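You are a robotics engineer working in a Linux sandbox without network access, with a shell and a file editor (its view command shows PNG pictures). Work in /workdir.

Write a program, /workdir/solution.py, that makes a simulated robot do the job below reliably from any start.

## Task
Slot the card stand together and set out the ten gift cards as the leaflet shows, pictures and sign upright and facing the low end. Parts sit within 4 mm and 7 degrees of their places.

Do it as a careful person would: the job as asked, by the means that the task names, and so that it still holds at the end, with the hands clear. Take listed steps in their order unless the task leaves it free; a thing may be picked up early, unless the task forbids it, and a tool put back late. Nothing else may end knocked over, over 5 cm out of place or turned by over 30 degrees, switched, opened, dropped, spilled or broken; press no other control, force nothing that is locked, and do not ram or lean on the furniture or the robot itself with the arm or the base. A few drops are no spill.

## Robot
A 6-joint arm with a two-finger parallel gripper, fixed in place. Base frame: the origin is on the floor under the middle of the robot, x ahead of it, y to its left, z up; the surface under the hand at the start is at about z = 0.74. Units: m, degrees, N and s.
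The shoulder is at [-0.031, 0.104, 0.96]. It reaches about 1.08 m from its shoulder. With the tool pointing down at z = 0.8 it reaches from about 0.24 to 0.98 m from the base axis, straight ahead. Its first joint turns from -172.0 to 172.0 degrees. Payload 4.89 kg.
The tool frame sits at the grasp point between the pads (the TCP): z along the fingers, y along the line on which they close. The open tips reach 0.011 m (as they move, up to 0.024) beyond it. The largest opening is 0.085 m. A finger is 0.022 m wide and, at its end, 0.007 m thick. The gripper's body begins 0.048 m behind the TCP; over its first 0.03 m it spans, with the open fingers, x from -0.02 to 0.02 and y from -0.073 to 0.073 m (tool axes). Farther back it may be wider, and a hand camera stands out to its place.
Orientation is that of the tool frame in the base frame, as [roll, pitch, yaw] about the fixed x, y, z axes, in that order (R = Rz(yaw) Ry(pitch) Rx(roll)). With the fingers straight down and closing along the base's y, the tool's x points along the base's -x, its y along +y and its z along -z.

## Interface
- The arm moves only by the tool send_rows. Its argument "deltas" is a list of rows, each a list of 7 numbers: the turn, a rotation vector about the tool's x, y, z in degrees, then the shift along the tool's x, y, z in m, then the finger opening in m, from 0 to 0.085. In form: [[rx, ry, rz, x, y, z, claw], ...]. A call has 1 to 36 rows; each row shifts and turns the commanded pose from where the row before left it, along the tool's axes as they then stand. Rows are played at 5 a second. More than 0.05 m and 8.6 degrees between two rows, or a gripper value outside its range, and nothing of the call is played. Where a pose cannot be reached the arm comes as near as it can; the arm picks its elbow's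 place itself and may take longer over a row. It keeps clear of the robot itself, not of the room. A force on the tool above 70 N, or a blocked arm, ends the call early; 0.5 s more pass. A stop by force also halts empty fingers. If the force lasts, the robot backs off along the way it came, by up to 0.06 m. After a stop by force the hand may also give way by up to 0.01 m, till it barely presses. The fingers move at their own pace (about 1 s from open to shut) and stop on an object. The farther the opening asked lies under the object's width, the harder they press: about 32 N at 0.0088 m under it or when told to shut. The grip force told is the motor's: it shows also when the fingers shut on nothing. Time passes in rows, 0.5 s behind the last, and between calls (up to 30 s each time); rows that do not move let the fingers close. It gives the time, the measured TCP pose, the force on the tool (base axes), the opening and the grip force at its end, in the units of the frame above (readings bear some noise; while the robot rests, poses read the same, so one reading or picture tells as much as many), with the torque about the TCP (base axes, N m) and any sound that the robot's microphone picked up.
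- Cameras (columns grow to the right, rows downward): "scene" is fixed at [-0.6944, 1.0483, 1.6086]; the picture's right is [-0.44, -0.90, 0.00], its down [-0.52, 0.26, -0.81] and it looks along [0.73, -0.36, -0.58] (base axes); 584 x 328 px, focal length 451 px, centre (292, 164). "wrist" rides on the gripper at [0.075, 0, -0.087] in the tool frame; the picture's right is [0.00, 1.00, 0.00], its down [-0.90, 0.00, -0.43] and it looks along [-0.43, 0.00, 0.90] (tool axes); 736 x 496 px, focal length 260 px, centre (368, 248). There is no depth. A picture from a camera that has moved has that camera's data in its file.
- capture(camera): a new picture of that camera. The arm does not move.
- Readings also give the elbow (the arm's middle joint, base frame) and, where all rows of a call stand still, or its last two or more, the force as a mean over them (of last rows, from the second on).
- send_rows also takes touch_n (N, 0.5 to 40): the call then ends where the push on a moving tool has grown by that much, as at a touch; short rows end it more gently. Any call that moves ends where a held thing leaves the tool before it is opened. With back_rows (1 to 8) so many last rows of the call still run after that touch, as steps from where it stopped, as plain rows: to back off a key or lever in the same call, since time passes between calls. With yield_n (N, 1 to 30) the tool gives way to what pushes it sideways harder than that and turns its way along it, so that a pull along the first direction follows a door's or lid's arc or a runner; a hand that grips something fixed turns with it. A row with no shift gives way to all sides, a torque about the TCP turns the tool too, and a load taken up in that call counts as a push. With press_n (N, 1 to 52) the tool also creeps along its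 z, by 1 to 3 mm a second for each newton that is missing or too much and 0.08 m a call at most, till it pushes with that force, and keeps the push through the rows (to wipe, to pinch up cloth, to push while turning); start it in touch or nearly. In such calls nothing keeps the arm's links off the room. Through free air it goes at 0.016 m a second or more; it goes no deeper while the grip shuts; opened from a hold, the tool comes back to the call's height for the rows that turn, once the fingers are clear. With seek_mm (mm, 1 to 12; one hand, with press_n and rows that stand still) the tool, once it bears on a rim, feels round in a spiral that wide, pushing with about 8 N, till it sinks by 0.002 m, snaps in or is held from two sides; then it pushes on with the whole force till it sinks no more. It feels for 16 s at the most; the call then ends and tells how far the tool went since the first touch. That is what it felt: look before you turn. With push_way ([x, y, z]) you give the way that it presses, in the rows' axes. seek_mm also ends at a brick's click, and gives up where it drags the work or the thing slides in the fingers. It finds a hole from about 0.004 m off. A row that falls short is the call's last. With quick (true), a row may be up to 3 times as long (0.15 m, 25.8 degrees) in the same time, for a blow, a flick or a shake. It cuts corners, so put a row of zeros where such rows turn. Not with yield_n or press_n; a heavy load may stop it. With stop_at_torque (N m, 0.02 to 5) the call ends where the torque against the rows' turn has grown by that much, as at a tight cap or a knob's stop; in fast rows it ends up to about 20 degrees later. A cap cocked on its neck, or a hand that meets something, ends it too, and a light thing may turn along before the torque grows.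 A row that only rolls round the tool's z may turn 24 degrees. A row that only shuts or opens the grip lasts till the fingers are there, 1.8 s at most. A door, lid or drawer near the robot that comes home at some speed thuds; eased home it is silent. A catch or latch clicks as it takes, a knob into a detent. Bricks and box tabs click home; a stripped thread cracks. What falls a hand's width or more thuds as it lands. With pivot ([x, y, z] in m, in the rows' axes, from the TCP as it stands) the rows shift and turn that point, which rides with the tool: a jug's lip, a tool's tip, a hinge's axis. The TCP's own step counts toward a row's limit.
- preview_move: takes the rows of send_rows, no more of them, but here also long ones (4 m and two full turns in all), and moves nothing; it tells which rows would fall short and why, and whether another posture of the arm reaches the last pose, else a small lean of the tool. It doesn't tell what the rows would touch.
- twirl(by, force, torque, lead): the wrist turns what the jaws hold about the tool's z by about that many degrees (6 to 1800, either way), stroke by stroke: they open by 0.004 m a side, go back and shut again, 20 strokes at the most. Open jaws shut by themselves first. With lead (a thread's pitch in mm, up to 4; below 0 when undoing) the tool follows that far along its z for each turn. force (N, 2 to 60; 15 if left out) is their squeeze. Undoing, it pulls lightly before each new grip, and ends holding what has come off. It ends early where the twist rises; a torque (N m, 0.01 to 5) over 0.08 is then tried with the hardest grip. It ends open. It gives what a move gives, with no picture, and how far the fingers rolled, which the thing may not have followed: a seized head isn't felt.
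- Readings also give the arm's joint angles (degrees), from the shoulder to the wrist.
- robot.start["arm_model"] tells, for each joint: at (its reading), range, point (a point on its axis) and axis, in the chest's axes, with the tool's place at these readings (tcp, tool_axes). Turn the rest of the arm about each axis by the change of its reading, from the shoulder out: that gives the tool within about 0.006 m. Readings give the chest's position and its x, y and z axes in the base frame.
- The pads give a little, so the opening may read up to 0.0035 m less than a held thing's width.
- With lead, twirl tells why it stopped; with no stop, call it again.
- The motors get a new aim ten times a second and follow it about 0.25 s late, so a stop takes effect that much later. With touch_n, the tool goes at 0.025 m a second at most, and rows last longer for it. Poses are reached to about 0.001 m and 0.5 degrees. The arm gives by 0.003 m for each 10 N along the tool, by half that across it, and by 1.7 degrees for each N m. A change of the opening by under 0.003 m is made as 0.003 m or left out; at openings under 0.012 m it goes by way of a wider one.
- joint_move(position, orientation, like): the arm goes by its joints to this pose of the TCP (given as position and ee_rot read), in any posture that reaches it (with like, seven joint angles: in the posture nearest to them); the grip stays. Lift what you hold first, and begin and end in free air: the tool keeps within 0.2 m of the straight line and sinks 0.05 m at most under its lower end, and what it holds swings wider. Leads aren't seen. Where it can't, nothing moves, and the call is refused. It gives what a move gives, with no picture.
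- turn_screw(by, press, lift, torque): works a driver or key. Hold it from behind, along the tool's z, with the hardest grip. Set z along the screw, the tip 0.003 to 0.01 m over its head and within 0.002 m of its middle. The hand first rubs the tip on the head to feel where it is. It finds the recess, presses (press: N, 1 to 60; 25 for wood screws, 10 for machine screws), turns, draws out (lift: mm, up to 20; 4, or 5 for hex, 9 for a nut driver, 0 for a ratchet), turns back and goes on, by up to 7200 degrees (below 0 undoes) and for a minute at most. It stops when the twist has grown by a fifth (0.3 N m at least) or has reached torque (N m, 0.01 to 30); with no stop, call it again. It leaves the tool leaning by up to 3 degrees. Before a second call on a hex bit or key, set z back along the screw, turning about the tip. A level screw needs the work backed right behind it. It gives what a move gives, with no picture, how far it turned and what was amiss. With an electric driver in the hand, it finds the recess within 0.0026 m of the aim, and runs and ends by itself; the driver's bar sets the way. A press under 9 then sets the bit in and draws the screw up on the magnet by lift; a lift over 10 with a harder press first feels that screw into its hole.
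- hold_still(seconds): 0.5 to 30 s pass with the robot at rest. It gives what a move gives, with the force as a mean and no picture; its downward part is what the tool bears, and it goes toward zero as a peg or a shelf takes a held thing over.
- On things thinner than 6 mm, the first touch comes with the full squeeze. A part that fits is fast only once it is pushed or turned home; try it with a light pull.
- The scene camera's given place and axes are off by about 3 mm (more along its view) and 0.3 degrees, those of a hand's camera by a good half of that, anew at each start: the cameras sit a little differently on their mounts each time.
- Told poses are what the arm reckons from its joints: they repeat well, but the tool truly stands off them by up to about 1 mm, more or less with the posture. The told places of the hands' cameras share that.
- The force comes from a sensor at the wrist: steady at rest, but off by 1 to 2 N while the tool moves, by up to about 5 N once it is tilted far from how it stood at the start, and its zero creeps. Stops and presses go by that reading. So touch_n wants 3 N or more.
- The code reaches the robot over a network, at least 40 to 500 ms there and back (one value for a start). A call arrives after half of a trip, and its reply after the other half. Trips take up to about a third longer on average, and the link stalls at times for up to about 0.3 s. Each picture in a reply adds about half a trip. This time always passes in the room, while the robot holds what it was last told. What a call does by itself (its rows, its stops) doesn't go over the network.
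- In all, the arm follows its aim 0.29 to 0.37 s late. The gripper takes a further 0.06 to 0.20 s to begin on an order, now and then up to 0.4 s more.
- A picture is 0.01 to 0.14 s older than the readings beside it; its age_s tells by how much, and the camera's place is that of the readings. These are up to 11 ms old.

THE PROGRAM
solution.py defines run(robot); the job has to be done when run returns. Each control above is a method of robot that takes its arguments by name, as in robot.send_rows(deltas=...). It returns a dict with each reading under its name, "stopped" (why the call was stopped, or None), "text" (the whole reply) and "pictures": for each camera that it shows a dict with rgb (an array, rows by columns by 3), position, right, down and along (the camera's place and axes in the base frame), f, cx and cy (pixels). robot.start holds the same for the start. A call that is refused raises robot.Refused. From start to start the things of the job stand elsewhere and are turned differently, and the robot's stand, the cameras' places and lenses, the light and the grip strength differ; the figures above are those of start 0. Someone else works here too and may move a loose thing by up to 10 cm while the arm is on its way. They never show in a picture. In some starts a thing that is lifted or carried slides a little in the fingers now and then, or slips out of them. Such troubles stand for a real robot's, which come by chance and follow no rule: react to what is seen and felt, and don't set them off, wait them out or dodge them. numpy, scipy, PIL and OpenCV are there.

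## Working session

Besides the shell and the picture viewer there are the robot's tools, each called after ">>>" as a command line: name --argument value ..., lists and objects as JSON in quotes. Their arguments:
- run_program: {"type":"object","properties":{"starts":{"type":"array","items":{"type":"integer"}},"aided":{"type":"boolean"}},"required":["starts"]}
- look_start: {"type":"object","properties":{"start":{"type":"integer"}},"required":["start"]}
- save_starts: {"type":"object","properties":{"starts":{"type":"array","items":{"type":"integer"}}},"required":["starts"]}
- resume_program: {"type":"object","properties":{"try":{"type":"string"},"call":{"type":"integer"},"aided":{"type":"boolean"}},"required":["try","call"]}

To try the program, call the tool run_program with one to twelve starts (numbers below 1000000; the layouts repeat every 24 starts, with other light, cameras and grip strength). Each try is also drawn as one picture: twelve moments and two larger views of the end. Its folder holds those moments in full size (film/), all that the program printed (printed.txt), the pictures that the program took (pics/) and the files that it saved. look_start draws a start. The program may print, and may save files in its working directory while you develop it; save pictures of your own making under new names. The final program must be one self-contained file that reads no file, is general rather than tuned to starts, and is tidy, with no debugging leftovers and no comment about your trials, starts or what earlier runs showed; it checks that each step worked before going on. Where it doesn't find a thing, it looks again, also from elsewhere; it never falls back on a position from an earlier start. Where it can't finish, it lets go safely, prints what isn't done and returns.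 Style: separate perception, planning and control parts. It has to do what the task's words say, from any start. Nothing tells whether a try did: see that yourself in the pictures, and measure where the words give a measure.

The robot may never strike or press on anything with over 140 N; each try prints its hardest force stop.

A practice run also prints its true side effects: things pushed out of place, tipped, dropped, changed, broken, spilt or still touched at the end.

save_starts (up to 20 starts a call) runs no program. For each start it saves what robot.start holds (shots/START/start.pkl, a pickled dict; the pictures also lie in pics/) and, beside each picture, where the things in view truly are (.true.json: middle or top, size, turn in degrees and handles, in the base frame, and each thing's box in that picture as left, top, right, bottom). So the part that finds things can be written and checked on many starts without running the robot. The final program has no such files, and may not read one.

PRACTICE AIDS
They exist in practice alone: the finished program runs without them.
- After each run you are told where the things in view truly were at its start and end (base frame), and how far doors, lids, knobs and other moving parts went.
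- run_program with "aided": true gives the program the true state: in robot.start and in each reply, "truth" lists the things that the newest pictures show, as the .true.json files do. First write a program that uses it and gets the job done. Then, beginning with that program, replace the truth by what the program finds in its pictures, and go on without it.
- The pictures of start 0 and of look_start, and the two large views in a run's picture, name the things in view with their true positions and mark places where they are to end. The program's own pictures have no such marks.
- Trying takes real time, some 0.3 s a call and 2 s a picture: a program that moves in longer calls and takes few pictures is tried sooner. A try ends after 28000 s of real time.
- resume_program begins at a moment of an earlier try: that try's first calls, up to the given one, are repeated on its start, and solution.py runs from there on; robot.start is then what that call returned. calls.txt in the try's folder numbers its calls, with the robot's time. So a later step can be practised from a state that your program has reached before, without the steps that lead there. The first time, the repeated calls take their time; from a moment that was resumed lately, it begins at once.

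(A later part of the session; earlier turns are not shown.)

View /workdir/view/a.png

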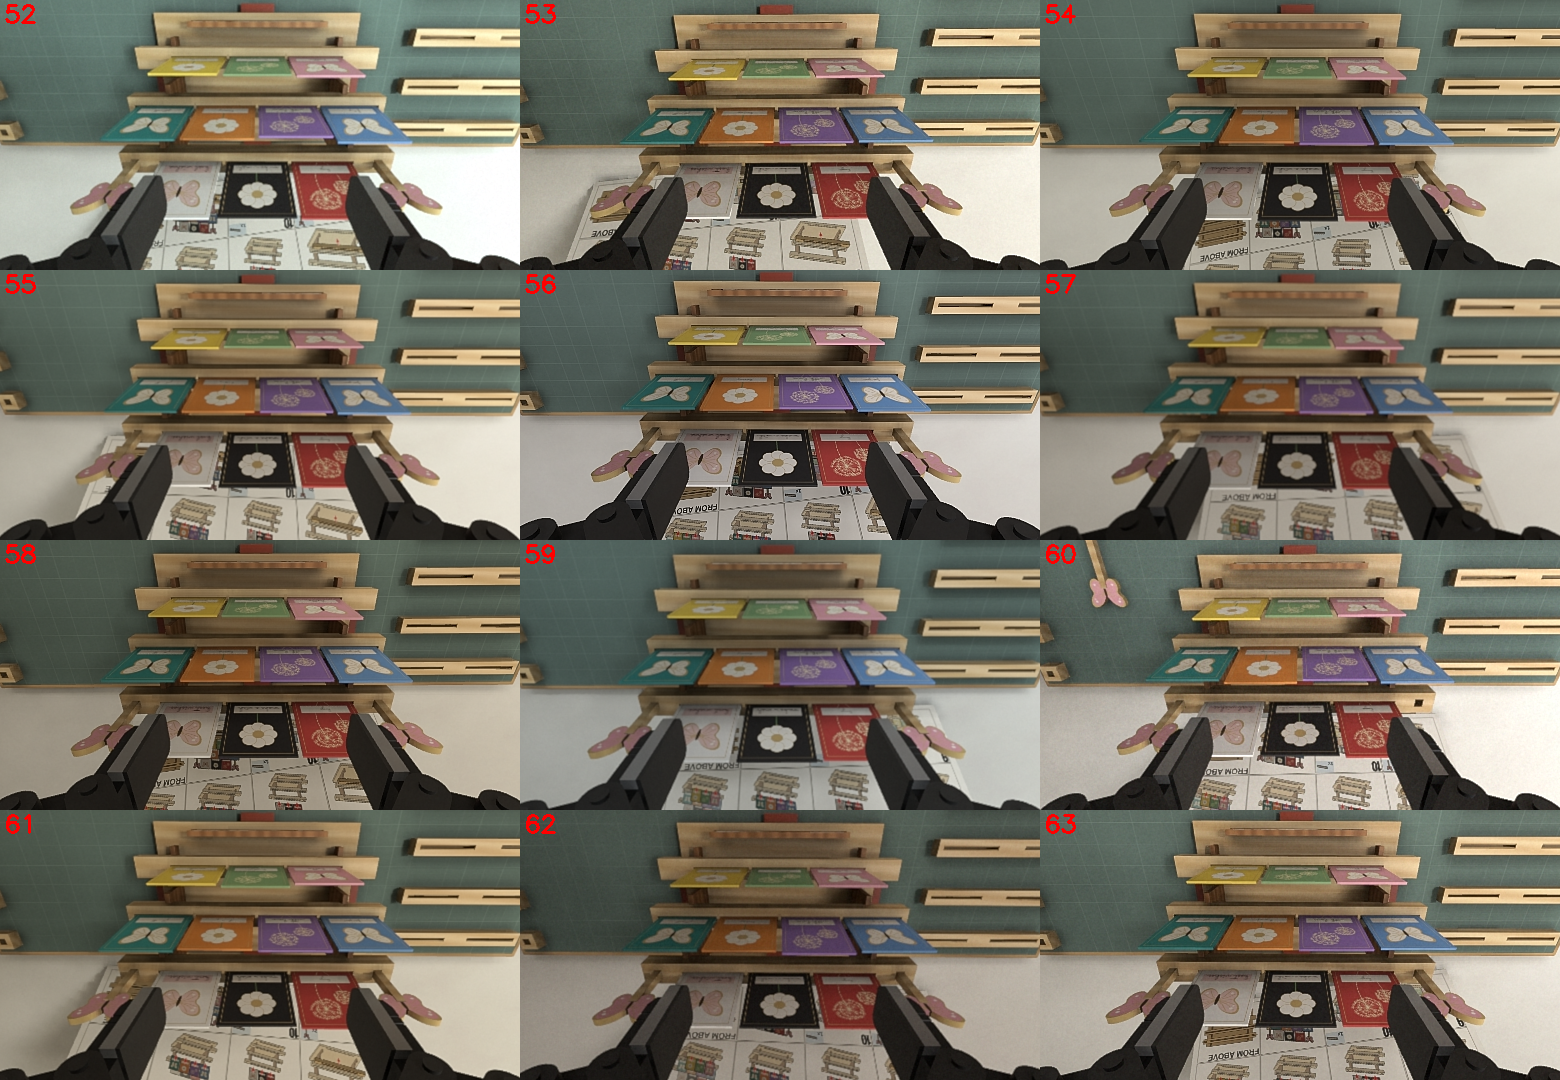

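```bash
cd /workdir; cat src/m6_job.py | head -560
```

```text
# ======================================================================================
# The job
# ======================================================================================

class Workplace:
    """What is known of the kit, and moves of the hand that keep clear of it."""

    def __init__(self, robot):
        self.arm = Arm(robot)
        self.first_views = [View(robot.start["pictures"]["scene"]), self.arm.view_of(robot.start["pictures"]["wrist"])]
        self.kit, self.board, self.parts = None, None, []
        self.held, self.grip = None, None       # the part in the hand, and its pose in the tool's frame

    def list_parts(self):
        """The parts in the leaflet's order, each with its seat."""
        sides = [Side(f"{name} side", SIDE, self.kit @ holder, [self.board], shift(x, SIDE_Y) @ turn(Z, 90))
                 for name, holder, x in zip(("left", "right"), SIDE_HOLDERS, (-SIDE_X, SIDE_X))]
        rails, cards = [], []
        for (name, colours), (middle, height) in zip(LEAFLET, STEPS[::-1]):
            place = shift(SLACK / 2, SIDE_Y + middle - SLACK, height + RAIL_HEIGHT - Rail.rim)
            rails.append(Rail(name, RAILS[name], None, [self.board, *sides], place))
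            cards += [Card(colour, [rails[-1]], shift(x, 0, -SLOT_DEPTH))
                      for colour, x in zip(colours, slot_places(len(colours)))]
        toppers = [Topper(f"{name} butterfly", TOPPER, self.kit @ holder, [rails[0]], shift(x, 0, -SOCKET_DEPTH))
                   for name, holder, x in zip(("left", "right"), TOPPER_HOLDERS, (-SOCKET_X, SOCKET_X))]
        sign = Sign("sign", SIGN, self.kit @ SIGN_HOLDER, [self.board], shift(0, SIGN_Y, -SIGN_DEPTH))
        self.parts = [*sides, *rails, *cards, *toppers, sign]

    def others(self, *parts):
        return [other for other in (self.board, *self.parts) if other.pose is not None and other not in parts]

    def solids(self, without=None):
        return [*fixtures(self.kit), *(part.solid() for part in self.others(without))]

    def room(self, *without):
        obstacles = [part.obstacle() for part in self.others(*without)]
        suspected = [Solid(pose, part.shape.boxes, ())
                     for part in self.parts if part.pose is None for pose in part.suspected]
        return Room(self.arm.kinematics, self.kit, [*fixtures(self.kit), *obstacles], suspected)

    def place_of(self, pose, point=(0, 0, 0)):
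        return apply(inverse(self.kit) @ pose, point)

    def free_holders(self, part):
        """The holders for this kind of part in which nothing else stands or lies, the nearest to the stand first."""
        others = Blocks([other.solid() for other in self.others(part)])
        holders = sorted(part.holders, key=lambda holder: np.linalg.norm(holder[:3, 3] - (0, -100, 0)))
        return [self.kit @ holder for holder in holders if others.gaps(part.shape.blocks, self.kit @ holder).min() > 4]

    def slots(self, part):
        """Where the part could be standing."""
        return [*self.free_holders(part), *([part.seat()] if part.bearers[0].pose is not None else [])]

    def lose(self, part, pose):
        part.pose, part.done, part.suspected = None, False, [pose, *self.slots(part)]
        x, y, z = self.place_of(pose, part.shape.middle)
        part.last_seen = np.array([x, y, min(z, 80.0 if abs(x) < 145 and abs(y) < 75 else 25.0)])

    def travel(self, goal):
        """Takes the hand, and what it holds, over everything to the goal; returns by how much it fell short."""
        points = hand_points(self.arm.claw)
        if self.held:
            sagging = [inverse(end) @ raised(end, -0.6 * self.held.sag) @ self.grip for end in (self.arm.aim, goal)]
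            points = np.concatenate([points, *(apply(pose, self.held.shape.skin) for pose in sagging)])
        return self.arm.sweep(self.room(self.held).route([self.arm.aim, *self.detour(goal), goal], points), goal)

    def detour(self, goal):
        """The stops by which a butterfly is carried round the front of the stand, and not across its cards."""
        if isinstance(self.held, Topper):
            start, end = (self.place_of(tool @ self.grip) for tool in (self.arm.aim, goal))
            if start[0] * end[0] < 0 and abs(start[0] - end[0]) > 200:
                corners = [(np.sign(place[0]) * 180, -130, 10) for place in (start, end)]
                return [shift(*self.kit[:3, :3] @ (corner - end)) @ goal for corner in corners]
        return []


Sighting = collections.namedtuple("Sighting", "merit pose views")


class Scout(Workplace):
    """Finds the kit and its parts."""

    def look_from(self, tool):
        self.travel(raised(tool, self.room().lift(tool, hand_points(self.arm.claw))))
        return self.arm.look()

    def look_at(self, part, pose, tool):
        """A picture from over a grasp, shifted toward the stand's front so that a plate shows its face."""
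        toward = np.sign(apply(inverse(pose) @ self.kit, (0, -400, 0))[1])
        return self.look_from(shift(*pose[:3, 1] * toward * part.aside + Z * HOVER) @ tool)

    def look_around(self, place):
        self.arm.claw = 85.0
        tools = list(itertools.islice(self.room().viewpoints(place), 4))
        return [self.look_from(tool) for tool in sorted(tools, key=self.arm.kinematics.roll)]

    def find_kit(self):
        arm, views = self.arm, self.first_views
        arm.claw = 85.0
        for _ in range(3):
            rough = find_tray(views)
            arm.move(raised(arm.aim, max(0.0, rough[2, 3] + 240 - arm.aim[2, 3])), hand_pose(rough, 0, -30, 260))
            views = [arm.look()]
            found = find_board(views[0], rough)
            note('tray', found.support)
            if found.support > 0.5:
                for place in ((-30, 0, 150, 0), (0, -10, 130, -90, 15), (0, 20, 160, -90, -12), (30, 0, 150, 180)):
                    arm.move(hand_pose(found.pose, *place))
                    views.append(arm.look())
                sides = [Solid(found.pose @ holder, SIDE.boxes, ANY) for holder in SIDE_HOLDERS]
                fit, arm.mount_error = calibrate(views, found.pose, sides)
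                note('calibrated', fit.support, twist_of(arm.mount_error))
                if fit.support > 0.7:
                    self.kit, self.board = fit.pose, Part("base", BOARD, fit.pose)
                    self.board.done, arm.white = True, board_white(views, self.kit, sides)
                    return
                arm.mount_error = np.eye(4)
            views = [views[0], arm.look_from_afar()]
        raise Setback("the tray with the base was not found")

    def survey_cards(self):
        """Notes which card stands in which holder."""
        holders, solids, best = [self.kit @ holder for holder in CARD_HOLDERS], self.solids(), (-1.0, [])
        for place in ((-285, -200, 200, -90, -15), (-285, -130, 220, -90, -15), (-240, -220, 230, -90, -20)):
            names, share = name_cards(self.look_from(hand_pose(self.kit, *place)), holders, solids)
            best = max(best, (share, names))
            note('cards', names, share)
            if share > 0.4:
                break
        for name, holder in zip(best[1], holders):
            next(part for part in self.parts if part.name == f"{name} card").pose = holder @ turn(X, -4)

    def survey_rails(self, rails):
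        """Finds those of the rails that lie upright on the mat."""
        self.arm.claw = 85.0
        for place in ((250, -30, 190), (200, -60, 200, 0), (100, -120, 210)):
            missing = {rail.name: rail for rail in rails if rail.pose is None}
            if missing:
                view = self.look_from(hand_pose(self.kit, *place))
                for name, pose in find_rails(view, self.kit, missing, self.solids()).items():
                    missing[name].pose = pose

    def take_stock(self):
        self.find_kit()
        self.list_parts()
        self.survey_cards()
        rails = [part for part in self.parts if isinstance(part, Rail)]
        for rail in rails:
            self.lose(rail, self.kit @ shift(250, -60))
        self.survey_rails(rails)

    def recognise(self, part, view, pose):
        """Measures a part that should stand at about this pose; if it doesn't, its place is unknown."""
        solids = self.solids(part)
        fit, evidence = measure(view, part.shape, part.colours, pose, part.play, part.wobbles, solids, part.reaches)
        note('   recognise', part.name, 'v', view.index, 'edges %.2f %.2f' % (fit.share, fit.support), 'evidence %.2f' % evidence)
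        if fit.share < 0.45 or fit.share + evidence < 0.8:
            self.lose(part, pose)
            raise Setback("it is not where it should be")
        part.pose = fit.pose
        if part.printed and part.face is None:
            part.face = face_of([view], part.shape, part.pose, solids)
        note_truth(self, part)

    def audit(self, views, found=None):
        """Gives up for lost those parts that the views should show, but don't."""
        for part in self.parts:
            if (part.pose is not None and part is not found
                    and is_missing(views, part.shape, part.colours, part.pose, self.solids(part))):
                print(f"{part.name}: it is no longer where it was")
                self.lose(part, part.pose)

    def sightings(self, part):
        """What looks like a lost part, around the place where it was last seen and then all over the tray."""
        everywhere = [(-290, -50, 10), (-110, -90, 30), (110, -90, 30), (280, -50, 0), (-110, 90, 30), (110, 90, 30)]
        guesses = [pose @ wobble for pose in part.suspected for wobble in part.wobbles]
        for place in (part.last_seen, *sorted(everywhere, key=lambda place: np.linalg.norm(place - part.last_seen))):
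            for closer in (False, True):
                views, solids = self.look_around(place), self.solids()
                if not views:
                    break
                fit, evidence = find_loose(views, part.outline, part.colours, solids, self.kit, place, guesses)
                note_found(self, part, views, solids, place, fit, evidence, guesses)
                merit, middle = fit.share + evidence, self.place_of(fit.pose, part.shape.middle)
                if merit < 0.6:
                    break
                if closer or np.linalg.norm(middle - place) < 70:
                    yield Sighting(merit * (fit.share > 0.55), fit.pose, views)
                    break
                place = np.clip(middle, (-480, -240, TABLE_Z), (420, 200, 150))

    def identify(self, part, views, pose):
        """Notes the pose of a part whose outline was found: which way round it is and, of a rail, which one it is."""
        if isinstance(part, Rail):
            rails = {rail.name: rail for rail in (part, *self.parts) if isinstance(rail, Rail) and not rail.done}
            name, pose = identify_rail(views, list(rails), pose, self.solids())
            part.pose, rails[name].pose = rails[name].pose, pose
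        elif part.face is not None:
            part.pose, part.oriented = orient(views, part.shape, pose, part.face, self.solids())
        elif part.printed:
            part.pose = min((pose @ flip for flip in part.shape.flips()),
                            key=lambda flipped: np.linalg.norm(difference(part.suspected[0], flipped)[3:]))
        else:
            part.pose = pose

    def search(self, part):
        best = Sighting(0.7, None, [])
        for sighting in self.sightings(part):
            best = max(best, sighting, key=lambda entry: entry.merit)
            if best.merit > part.certain:
                break
        if best.pose is None:
            raise Setback("it was not found")
        self.identify(part, best.views, best.pose)
        self.audit(best.views, part)


class Fitter(Scout):
    """Takes parts and sets them into their slots."""

    def slot_of(self, part):
        """The slot that the part stands in, if it does."""
        return next((slot for slot in self.slots(part) if slant(part.pose[:3, 2]) < 13
                     and distance_of(slot, part.pose) < 4), None)

    def is_settled(self, part):
        """Whether the part stands the right way up in a slot or, if it has no holders, lies level."""
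        if part.holders:
            return part.oriented and self.slot_of(part) is not None
        return slant(part.pose[:3, 2]) < 3

    def stance(self, part):
        """The part's pose once the fingers have closed on it: they tip it upright in a slot."""
        if part.holders and self.slot_of(part) is not None:
            return part.pose @ turn(X, -difference(upright(part.pose), part.pose)[3])
        return part.pose

    def look_again(self, part, pick):
        """The pick, corrected by a last look at a part that stands in a slot or lies level on the mat."""
        self.arm.claw = pick.opening
        self.recognise(part, self.look_at(part, pick.start, pick.tool), pick.start)
        start = self.stance(part)
        tool = start @ pick.grasp.tool
        if distance_of(pick.tool, tool) > 6:
            raise Setback("it has moved")
        return pick._replace(start=start, tool=tool)

    def close_on(self, part, pose, grasp, leeway=0.0):
        """Grips the part at this pose; the pads centre it, but along them it stays where it is."""
        arm = self.arm
        arm.grip(0)
        note('   gripped', arm.opening, arm.force)
        self.held, self.grip = part, inverse(arm.pose) @ pose
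        self.check_grip(grasp.width, leeway + grasp.slack)
        off = difference(arm.pose, pose @ grasp.tool) * (1, 0, 1, 0, 1, 0)
        self.grip, arm.holding = twist(off) @ inverse(grasp.tool), grasp.width

    def check_grip(self, width, leeway=0.0):
        slack = 0.4 + 0.12 * width
        if not width - slack < self.arm.opening < width + slack + leeway:
            self.arm.holding = None
            raise Setback("the fingers did not close on it")

    def reach_round(self, part, pick):
        """Comes in along the fingers, till they are on both sides of the part."""
        arm = self.arm
        arm.claw = pick.opening
        note('   grasp', twist_of(pick.grasp.tool), arm.claw, 'way', pick.way[-1], len(pick.way), pick.loosely)
        part.failures.append(pick.tool)
        if self.travel(pick.tool @ shift(z=-HOVER)) > 8:
            raise Setback("the arm did not get to it")
        if arm.feel(pick.tool, limit=6, step=4) and difference(arm.pose, pick.tool)[2] > 2.5:
            self.lose(part, pick.start)
            raise Setback("the fingers met something on their way to it")

    def take(self, part, pick):
        """Grips the part, lets it swing into line with the fingers if it lies askew, and takes it free."""
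        arm, settled = self.arm, self.is_settled(part)
        self.reach_round(part, pick)
        *swing, free = shifted(arm.aim, pick.way)
        if swing and pick.loosely:
            arm.feel(*swing, limit=8, step=4)
        start = arm.aim @ inverse(pick.grasp.tool) if swing else pick.start
        self.close_on(part, start, pick.grasp, 0.0 if settled else pick.opening)
        if swing and not pick.loosely:
            arm.feel(*swing, limit=10, step=4)
        if settled:
            arm.move(free, step=6, rest=0)
        elif arm.feel(free, limit=8, step=4) and distance_of(arm.pose, free) > 5:
            arm.holding = None
            raise Setback("it is caught")
        note('   lifted', arm.opening)
        self.check_grip(pick.grasp.width, 0.5 + pick.grasp.slack)
        part.failures = []

    def tool_for(self, seat, x=0.0, y=0.0, z=0.0):
        """The tool's pose with the held part on its way into the seat."""
        return self.held.entering(seat, x, y, z) @ inverse(self.grip)

    def offset_from(self, seat):
        return seat[:3, :3].T @ (self.arm.pose @ self.grip - self.held.entering(seat))[:3, 3]

    def check_seat(self, part):
        """Measures, from just over the seat, what bears the part; and how a rail sits in the fingers."""
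        view, bearer = self.arm.look(), part.bearers[0]
        if isinstance(part, Rail):
            pivot = apply(inverse(self.grip), (0, 0, tip_reach(RAIL_WIDTH) - 4))
            fit = fit_shape([view], part.shape, view.tool @ self.grip, (1.5, 0.15, 4, 0.2, 2, 0.15),
                            self.solids(part), (9, 7, 5, 3, 2, 2), pivot=pivot)
            if fit.share > 0.6:
                self.grip = inverse(view.tool) @ fit.pose
        part.pose = view.tool @ self.grip
        note_truth(self, part)
        fit = fit_shape([view], bearer.shape, bearer.pose, (0.7, 0.7, 0.4, 0.1, 0.1, 0.1), self.solids(bearer))
        if fit.share > 0.5:
            bearer.pose = fit.pose

    def press_in(self, seat, *way, limit, step=2.0):
        """Follows offsets from the seat until the held part meets something; returns its height over the seat then."""
        self.arm.feel(*(self.tool_for(seat, *offset) for offset in way), limit=limit, step=step)
        note(f'   feel {ncall()}', np.array(way[-1]), '->', self.offset_from(seat), 'F', seat[:3, :3].T @ self.arm.force)
        return self.offset_from(seat)[2]

    def probe(self, seat, rim, offsets, home, **touch):
        """Lowers the held part at one offset after another; returns whether it got under the height home."""
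        way = []
        for x, y in offsets:
            way += [(x, y, way[0][2])] if way else []
            level = self.press_in(seat, *way, (x, y, -8), **touch)
            if level < -6.5:
                raise Setback("it found nothing to stand on")
            if level < home:
                return True
            way = [(x, y, max(level, rim) + 2.5)]
        return False

    def square_up(self, part, seat, rim):
        """Presses the held plate onto the rim beside its slot, which tells how low it hangs."""
        x, y, level = self.offset_from(seat)
        height = max(level + rim + 2, rim + 0.6 * part.sag)
        self.arm.move(self.tool_for(seat, x, y, height), self.tool_for(seat, y=-7.5, z=height), step=6, rest=0)
        slide = self.press_in(seat, (0, -7.5, rim - 12), limit=part.squaring) - rim
        if slide < -4:
            raise Setback("it found no rim")
        self.grip = self.grip @ shift(z=-slide)

    def see_slide(self, part, seat, height):
        """How far the held plate has slid aside, from looks at its end before several backgrounds."""
        views = []
        for y, z in ((-7.5, 24), (-7.5, 15), (0, 8), (0, 0)):
            self.arm.move(self.tool_for(seat, y=y, z=height + z), step=8)
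            views.append(self.arm.look())
        return slide_of(views, part.shape, self.grip, part.drift)

    def insert_plate(self, part, seat, rim):
        """Lowers the held part into its slot; if it is blocked, finds out how it hangs and tries a little aside."""
        if self.probe(seat, rim, [(0, 0)], part.home, limit=part.press):
            return
        near, far = part.offsets[:9], part.offsets[9:]
        for offsets, looking in [(near, False), *[(near, True)] * (part.drift > 0), (far, False)]:
            self.square_up(part, seat, rim)
            if looking:
                pinch = apply(inverse(self.grip), (0, 0, tip_reach(self.arm.holding) - 8))
                self.grip = self.grip @ part.slid(self.see_slide(part, seat, rim + 12), pinch)
            self.arm.move(self.tool_for(seat, y=self.offset_from(seat)[1], z=rim + 3), self.tool_for(seat, z=rim + 3),
                          step=6, rest=0)
            if self.probe(seat, rim, offsets, min(part.home, 3.0), limit=part.press):
                return
        raise Setback("it does not go in")

    def insert_topper(self, part, seat):
        """A push on its free end would tip the rail, so a butterfly must hang straight and goes in very gently."""
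        if part.tries < 4 and abs(self.see_slide(part, seat, part.rim + part.sag - 3)) > 2.5:
            raise Setback("it has slid in the fingers")
        if not self.probe(seat, part.rim, part.offsets[:5], part.home, limit=2.5, step=0.5):
            raise Setback("it does not go in")

    def insert_rail(self, part, seat):
        """Taps the tilted rail along the steps until its notches take both sides, then draws it forward and down."""
        x, y = 4.5, part.setback
        blocked = self.press_in(seat, (x, y, -3), limit=7)
        for offset in part.offsets:
            hooked = self.press_in(seat, (x, y, blocked + 3), (offset, y, blocked + 3), (offset, y, -7), limit=7)
            x = offset
            if hooked < blocked - 3.1:
                break
        else:
            raise Setback("its notches do not take the sides")
        height = hooked + 0.4
        for along, across in ((0, -0.6), (-0.6, -0.9), (0.6, -0.9), (0, -1.6), (-1.2, -1.0), (1.2, -1.0), (0, -2.2)):
            level = self.press_in(seat, (x, y, height), (offset + along, across, height),
                                  (offset + along, across, -7), limit=7)
            if level < max(hooked - 2.4, 1.1):
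                return
            x, y, height = offset + along, across, level + 3.0

    def let_go(self, part):
        arm = self.arm
        arm.grip(max(arm.holding, arm.opening) + 2 * part.release)
        self.held = None
        arm.move(arm.aim @ shift(z=-HOVER), step=8, rest=0)

    def set_in(self, part, stopover):
        """Carries the held part to its seat or to a stopover, sets it in, lets go and looks how it sits."""
        arm, (seat, rim) = self.arm, (part.seat(), part.rim) if stopover is None else (stopover, part.holder_rim)
        self.travel(self.tool_for(seat, y=part.setback, z=rim + part.sag))
        if stopover is None:
            self.check_seat(part)
            seat = part.seat()
            arm.move(self.tool_for(seat, y=part.setback, z=rim + part.sag - 3), step=3, rest=0)
        if isinstance(part, Rail):
            self.insert_rail(part, seat)
        elif isinstance(part, Topper) and stopover is None:
            self.insert_topper(part, seat)
        else:
            self.insert_plate(part, seat, rim)
            if isinstance(part, Side):
                # In the same corner of their slots the sides stand as far apart as the rails' notches.
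                arm.move(self.tool_for(seat, -SLACK - 0.8, -SLACK - 0.8, self.offset_from(seat)[2] + 0.3), step=1.0)
                seat = seat @ shift(-SLACK, -SLACK)
            elif isinstance(part, Sign):
                # Drawn against the end of the slot at which it is held, it can't rest on the rim at the other.
                way = seat[:3, 0] * 4.0 * np.sign(inverse(self.grip)[0, 3]) + 0.3 * Z
                arm.feel(shift(*way) @ arm.aim, limit=3, step=1.0)
                note('   drawn', self.offset_from(seat), arm.force)
        part.pose = seat
        self.let_go(part)
        if not part.oriented:
            self.lose(part, seat)
        else:
            tool = seat @ (inverse(self.grip) if stopover is None else part.grasps()[0].tool)
            self.recognise(part, self.look_at(part, seat, tool), seat)
            note('released', part.name, part.misplacement(seat), part.sits_in(seat))


class Handler(Fitter):
    """The steps by which a part gets from one place to another."""

    def move(self, part, pick, stopover):
        self.take(part, self.look_again(part, pick) if self.is_settled(part) else pick)
        self.set_in(part, stopover)

    def lower_onto(self, pose):
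        """Carries the held part over a pose and lowers it until it touches."""
        self.travel(raised(pose, self.held.sag) @ inverse(self.grip))
        self.arm.feel(raised(pose, -12) @ inverse(self.grip), limit=4)
        note('   lowered', (self.arm.pose @ self.grip)[2, 3] - pose[2, 3])

    def stand_up(self, part, stands, holder):
        """Stands the held plate on its edges and swings the loose fingers round it, till it can go into the holder."""
        arm = self.arm
        for pose, swing in stands:
            note('   stand', twist_of(inverse(self.kit) @ pose), lean_of(swing[0]), lean_of(swing[-1]))
            self.lower_onto(pose)
            arm.grip(LOOSE)
            tools = [arm.aim, *(pose @ grasp.tool for grasp in swing)]
            arm.follow([tool for a, b in zip(tools, tools[1:]) for tool in arm.kinematics.line(a, b, 10.0, 8.0)])
            self.close_on(part, pose, swing[-1])
        self.set_in(part, holder)

    def retrieve(self, part, pick, stands, holder):
        self.take(part, pick)
        self.stand_up(part, stands, holder)

    def put_down(self, part, pose):
        self.lower_onto(pose)
        self.let_go(part)
        self.lose(part, pose)

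    def lay_down(self, part, pick, pose):
        self.take(part, pick)
        self.put_down(part, pose)

    def drag(self, part, end, tools):
        """Slides a lying plate along with the finger tips pressed on its face."""
        arm = self.arm
        arm.claw = FINGERTIPS
        self.travel(tools[0] @ shift(z=-HOVER))
        part.failures.append(tools[0])
        unloaded = -arm.force @ arm.pose[:3, 2]
        touched = arm.feel(tools[0] @ shift(z=6), limit=4, step=3)
        note('   touch', touched, difference(tools[0], arm.pose), unloaded, 'to', self.place_of(end, part.shape.middle))
        if touched and difference(tools[0], arm.pose)[2] > -5:
            arm.wipe([shift(*(tool - tools[0])[:3, 3]) @ arm.aim for tool in tools[1:]], max(6 + unloaded, 2))
            note('   dragged', difference(tools[-1], arm.pose), arm.force)
        else:
            end = part.pose
        arm.move(arm.aim @ shift(z=-HOVER), step=8, rest=0)
        self.lose(part, end)

    def put_aside(self):
        """Takes a part that did not go in to where it can be gripped afresh."""
        arm, part = self.arm, self.held
        if part and arm.holding:
            room, holders, grasp = self.room(part), self.free_holders(part), Grasp(inverse(self.grip), arm.holding)
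            arm.move(raised(arm.aim, part.rim + 5), step=6)
            if part.stands and (righting := plan_righting(room, part, grasp, holders)):
                self.stand_up(part, *righting)
            elif not part.stands and (holder := holder_for(room, part, grasp, holders)) is not None:
                self.set_in(part, holder)
            elif (rest := plan_rest(room, part, grasp, holders)) is not None:
                self.put_down(part, rest)

    def set_down(self):
        """Lowers what is still held onto whatever is under it."""
        arm, part = self.arm, self.held
        if part:
            if arm.holding:
                arm.feel(raised(arm.aim, -150), limit=4, step=4)
            self.lose(part, arm.pose @ self.grip)

    def draw_back(self):
        arm, self.held = self.arm, None
        arm.grip(min(max(arm.claw, arm.opening + 8), 85.0) if arm.claw < 20 else arm.claw)
        arm.feel(arm.aim @ shift(z=-25), limit=10, step=5)

    def back_off(self):
        """After a setback: puts what is held somewhere safe, and draws the hand back."""
        for action in (self.put_aside, self.set_down, self.draw_back):
            try:
                action()
            except Setback as setback:
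                print(f"backing off: {setback}")


class Builder(Handler):
    """Takes the parts one by one to their seats, and picks up what falls."""

    TRIES = 12

    def placing(self, part):
        """The step that takes a settled part to its seat, or nearer to it."""
        stopovers = [holder for holder in self.free_holders(part) if not part.sits_in(holder)]
        plan = plan_move(self.room(part), part, self.stance(part), stopovers)
        return plan and functools.partial(self.move, part, *plan)

    def retrieving(self, part, room, margin, due):
        """The step that gets a part from where it has fallen into a holder or, if it is due, to its seat."""
        holders = self.free_holders(part)
        if part.stands:
            plan = plan_retrieval(room, part, part.pose, holders, margin)
            return plan and functools.partial(self.retrieve, part, *plan)
        for target in holders + [None] * due:
            pick = plan_transfer(room, part, part.pose, part.seat() if target is None else target, margin)
            if pick:
                return functools.partial(self.move, part, pick, target)
        return None

    def laying(self, part, room, margin, away_from=None):
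        """The step that lays a part where it is easier to take."""
        plan = plan_laying(room, part, self.free_holders(part), margin, away_from)
        return plan and functools.partial(self.lay_down, part, *plan)

    def gathering(self, part, room, margin, due):
        """The step that picks up a stray part; once its edge has escaped the fingers, rather by a pinch across it."""
        first = part.stands and part.failures and self.laying(part, room, margin)
        return first or self.retrieving(part, room, margin, due) or self.laying(part, room, margin)

    def parking(self, part, stray):
        """The step that takes a settled part well away from a stray one."""
```

```bash
cd /workdir; wc -l runs/025_start60/calls.txt; tail -n 150 runs/025_start60/calls.txt | cut -c1-170 | head -110; ls runs/025_start60/pics | grep png | tail -25
```

```text
380 runs/025_start60/calls.txt
231 576.8 s send_rows
232 579.7 s send_rows
233 580.0 s capture
234 586.0 s send_rows
235 586.2 s capture
236 589.5 s send_rows
237 592.6 s send_rows
238 594.4 s send_rows
239 595.9 s send_rows
240 600.0 s send_rows
241 600.2 s capture
242 601.6 s send_rows
243 606.1 s send_rows
244 607.6 s send_rows
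245 609.6 s send_rows
246 612.5 s send_rows
247 612.8 s capture
248 617.2 s send_rows
249 617.4 s capture
250 620.7 s send_rows
251 623.8 s send_rows
252 625.5 s send_rows
253 627.0 s send_rows
254 631.5 s send_rows
255 631.8 s capture
256 633.0 s send_rows
257 637.6 s send_rows
258 639.0 s send_rows
259 640.9 s send_rows
260 643.8 s send_rows
261 644.0 s capture
262 650.1 s send_rows
263 650.3 s capture
264 653.7 s send_rows
265 656.8 s send_rows
266 658.5 s send_rows
267 660.0 s send_rows
268 663.7 s send_rows
269 668.5 s send_rows
270 669.9 s send_rows
271 671.8 s send_rows
272 674.9 s send_rows
273 675.1 s capture
274 678.2 s send_rows
275 678.5 s capture
276 681.8 s send_rows
277 685.0 s send_rows
278 686.7 s send_rows
279 688.2 s send_rows
280 693.3 s send_rows
281 693.5 s capture
282 694.8 s send_rows
283 699.1 s send_rows
284 700.6 s send_rows
285 702.5 s send_rows
286 705.4 s send_rows
287 705.7 s capture
288 710.8 s send_rows
289 711.1 s capture
290 714.4 s send_rows
291 717.5 s send_rows
292 719.2 s send_rows
293 720.7 s send_rows
294 723.3 s send_rows
295 725.3 s send_rows
296 727.6 s send_rows
297 731.3 s send_rows
298 731.6 s capture
299 736.4 s send_rows
300 736.6 s capture
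301 741.5 s send_rows
302 741.7 s capture
303 746.5 s send_rows
304 746.8 s capture
305 763.6 s send_rows
306 766.7 s send_rows
307 768.2 s send_rows
308 769.5 s send_rows
309 771.8 s send_rows
310 778.8 s send_rows
311 779.0 s capture
312 783.8 s send_rows
313 784.1 s capture
314 788.9 s send_rows
315 789.1 s capture
316 794.0 s send_rows
317 794.3 s capture
318 809.2 s send_rows
319 812.4 s send_rows
320 814.3 s send_rows
321 816.6 s send_rows
322 821.5 s send_rows
323 824.8 s send_rows
324 826.3 s send_rows
325 828.2 s send_rows
326 837.4 s send_rows
327 839.7 s send_rows
328 840.0 s capture
329 844.8 s send_rows
330 845.0 s capture
331 849.9 s send_rows
332 850.1 s capture
333 855.0 s send_rows
334 855.2 s capture
335 876.2 s send_rows
336 878.5 s send_rows
337 878.8 s capture
338 882.0 s send_rows
339 885.1 s send_rows
340 886.8 s send_rows
346_wrist.png
348_wrist.png
350_wrist.png
352_wrist.png
360_wrist.png
362_wrist.png
364_wrist.png
366_wrist.png
378_wrist.png
380_wrist.png
382_wrist.png
385_wrist.png
388_wrist.png
394_wrist.png
397_wrist.png
399_wrist.png
402_wrist.png
404_wrist.png
410_wrist.png
413_wrist.png
420_wrist.png
427_wrist.png
429_wrist.png
431_wrist.png
433_wrist.png
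```

```bash
cd /workdir; sed -n 560,700p src/m6_job.py
```

```text
        """The step that takes a settled part well away from a stray one."""
        room, start = self.room(part), self.stance(part)
        if not part.holders:
            return self.laying(part, room, MARGINS[-1], away_from=stray)
        holders = sorted(self.free_holders(part), key=lambda holder: -stray.distance(part.shape, holder))
        farther = stray.distance(part.shape, start) + 30
        targets = [holder for holder in holders if stray.distance(part.shape, holder) > farther]
        targets += [None] * (not part.done and all(bearer.done for bearer in part.bearers))
        for target in targets:
            pick = plan_transfer(room, part, start, part.seat() if target is None else target, MARGINS[-1])
            if pick:
                return functools.partial(self.move, part, pick, target)
        return None

    def unblocking(self, part, margin, due):
        """The step that takes away one of the fewest parts that keep the hand from a stray one."""
        near = [other for other in self.others(part, self.board)
                if self.can_spare(other) and part.distance(other.shape, other.pose) < 100]
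        near.sort(key=lambda other: (isinstance(other, Rail), part.distance(other.shape, other.pose)))

        def helps(blockers):
            return self.gathering(part, self.room(part, *blockers), margin, due)

        if not near or not helps(near):
            return None
        for other in near[::-1]:
            if helps([blocker for blocker in near if blocker is not other]):
                near.remove(other)
        note('   blockers', [other.name for other in near])
        step = next(filter(None, (self.parking(other, part) for other in near)), None)
        return step and functools.partial(self.unblock, step.args[0], step, part)

    def can_spare(self, part):
        """Whether the part can be taken away and put back: a rail can't, once cards stand on it or in front of it."""
        if isinstance(part, Side) or part.tries >= self.TRIES or not self.is_settled(part):
            return False
        rows = [card.bearers[0].place[1, 3] for card in self.parts if isinstance(card, Card) and card.done]
        return not (isinstance(part, Rail) and part.done and any(row <= part.place[1, 3] for row in rows))

    def unblock(self, part, step, stray):
        """Takes a part away from a stray one, which may settle anew."""
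        try:
            step()
        finally:
            self.lose(stray, stray.pose)

    def dragging(self, part, drags):
        """The step that drags a lying plate to where a finger can get under it."""
        room, holders = self.room(part), self.free_holders(part)
        drag = next((drag for drag in drags if plan_retrieval(room, part, drag[0], holders, 3.0)), None)
        return drag and functools.partial(self.drag, part, *drag)

    def clearing(self, part, drags):
        """The step that drags a lying plate as near as it goes to the open mat."""
        left = [np.linalg.norm(self.place_of(end, part.shape.middle) - CLEARING) for end, _ in drags]
        return drags and functools.partial(self.drag, part, *drags[np.argmin(left)])

    def recovery(self, part, due):
        """The surest step toward getting a stray part back."""
        room, (wide, narrow) = self.room(part), MARGINS
        step = self.gathering(part, room, wide, due)
        drags = plan_drags(room, part, wide) if not step and isinstance(part, Card) else []
        return (step or self.dragging(part, drags) or self.unblocking(part, wide, due)
                or self.gathering(part, room, narrow, due) or self.unblocking(part, narrow, due)
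                or self.clearing(part, drags))

    def steps(self):
        """What can be done, the most pressing first: to find what is lost, to gather what has fallen, to go on."""
        left = [part for part in self.parts if not part.done and part.tries < self.TRIES]
        frame = [part for part in self.parts if isinstance(part, (Side, Rail)) and not part.done]
        ready = [part for part in left if part in frame[:1] or not frame]
        for part in left:
            if part.pose is None:
                yield functools.partial(self.search, part)
        for part in left:
            if not self.is_settled(part):
                yield self.recovery(part, part in ready[:1])
                note('NO PLAN', part.name, twist_of(inverse(self.kit) @ part.pose))
        for part in ready:
            if self.is_settled(part) and self.room(part).takes(part.shape, raised(part.seat(), part.rim), -1.0):
                yield self.placing(part)
                yield self.recovery(part, True) if not part.holders or not part.sits_in(self.slot_of(part)) else None
                note('NO PLAN (settled)', part.name, twist_of(inverse(self.kit) @ part.pose))
        for part in left:
            if part.failures:
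                part.failures = []
                yield functools.partial(self.search, part)

    def work(self):
        """Does the next step; returns whether there was one."""
        for part in self.parts:
            part.done = (all(bearer.done for bearer in part.bearers) and part.oriented and part.sits_in(part.seat()))
        step = next(filter(None, self.steps()), None)
        if step:
            part = step.args[0]
            checkpoint(self)
            note(f'== {part.name} {step.func.__name__} call {ncall()}')
            part.tries += step.func != self.search
            try:
                step()
            except Setback as setback:
                print(f"{(self.held or part).name}: {setback}")
                part.tries += 4 * (step.func == self.search)
                self.back_off()
        return step is not None

    def work_through(self):
        while self.work():
            pass

    def inspect(self):
        """Looks the stand over; returns whether all is as it was thought to be."""
        done, self.arm.claw = [part.done for part in self.parts], 85.0
        places = ((-60, -150, 200, -90, -20), (60, -150, 200, -90, -20), (0, -10, 260, -90, 0))
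        views = [self.look_from(hand_pose(self.kit, *place)) for place in places]
        self.audit(views)
        for part in self.parts:
            if part.done and isinstance(part, Card) and not shows_card_in(views, part.seat(), self.solids(part)):
                print(f"{part.name}: it needs a closer look")
                self.lose(part, part.pose)
        return done == [part.done for part in self.parts]

    def build(self):
        self.take_stock()
        self.work_through()
        for _ in range(3):
            if self.inspect():
                break
            self.work_through()


def run(robot):
    builder = make_builder(robot)
    try:
        builder.build()
    except Setback as setback:
        print(f"stopped: {setback}")
        builder.back_off()
    left = [part.name for part in builder.parts if not part.done] if builder.parts else ["the whole job"]
    print(f"not done: {', '.join(left)}" if left else "the stand is built and filled")
```

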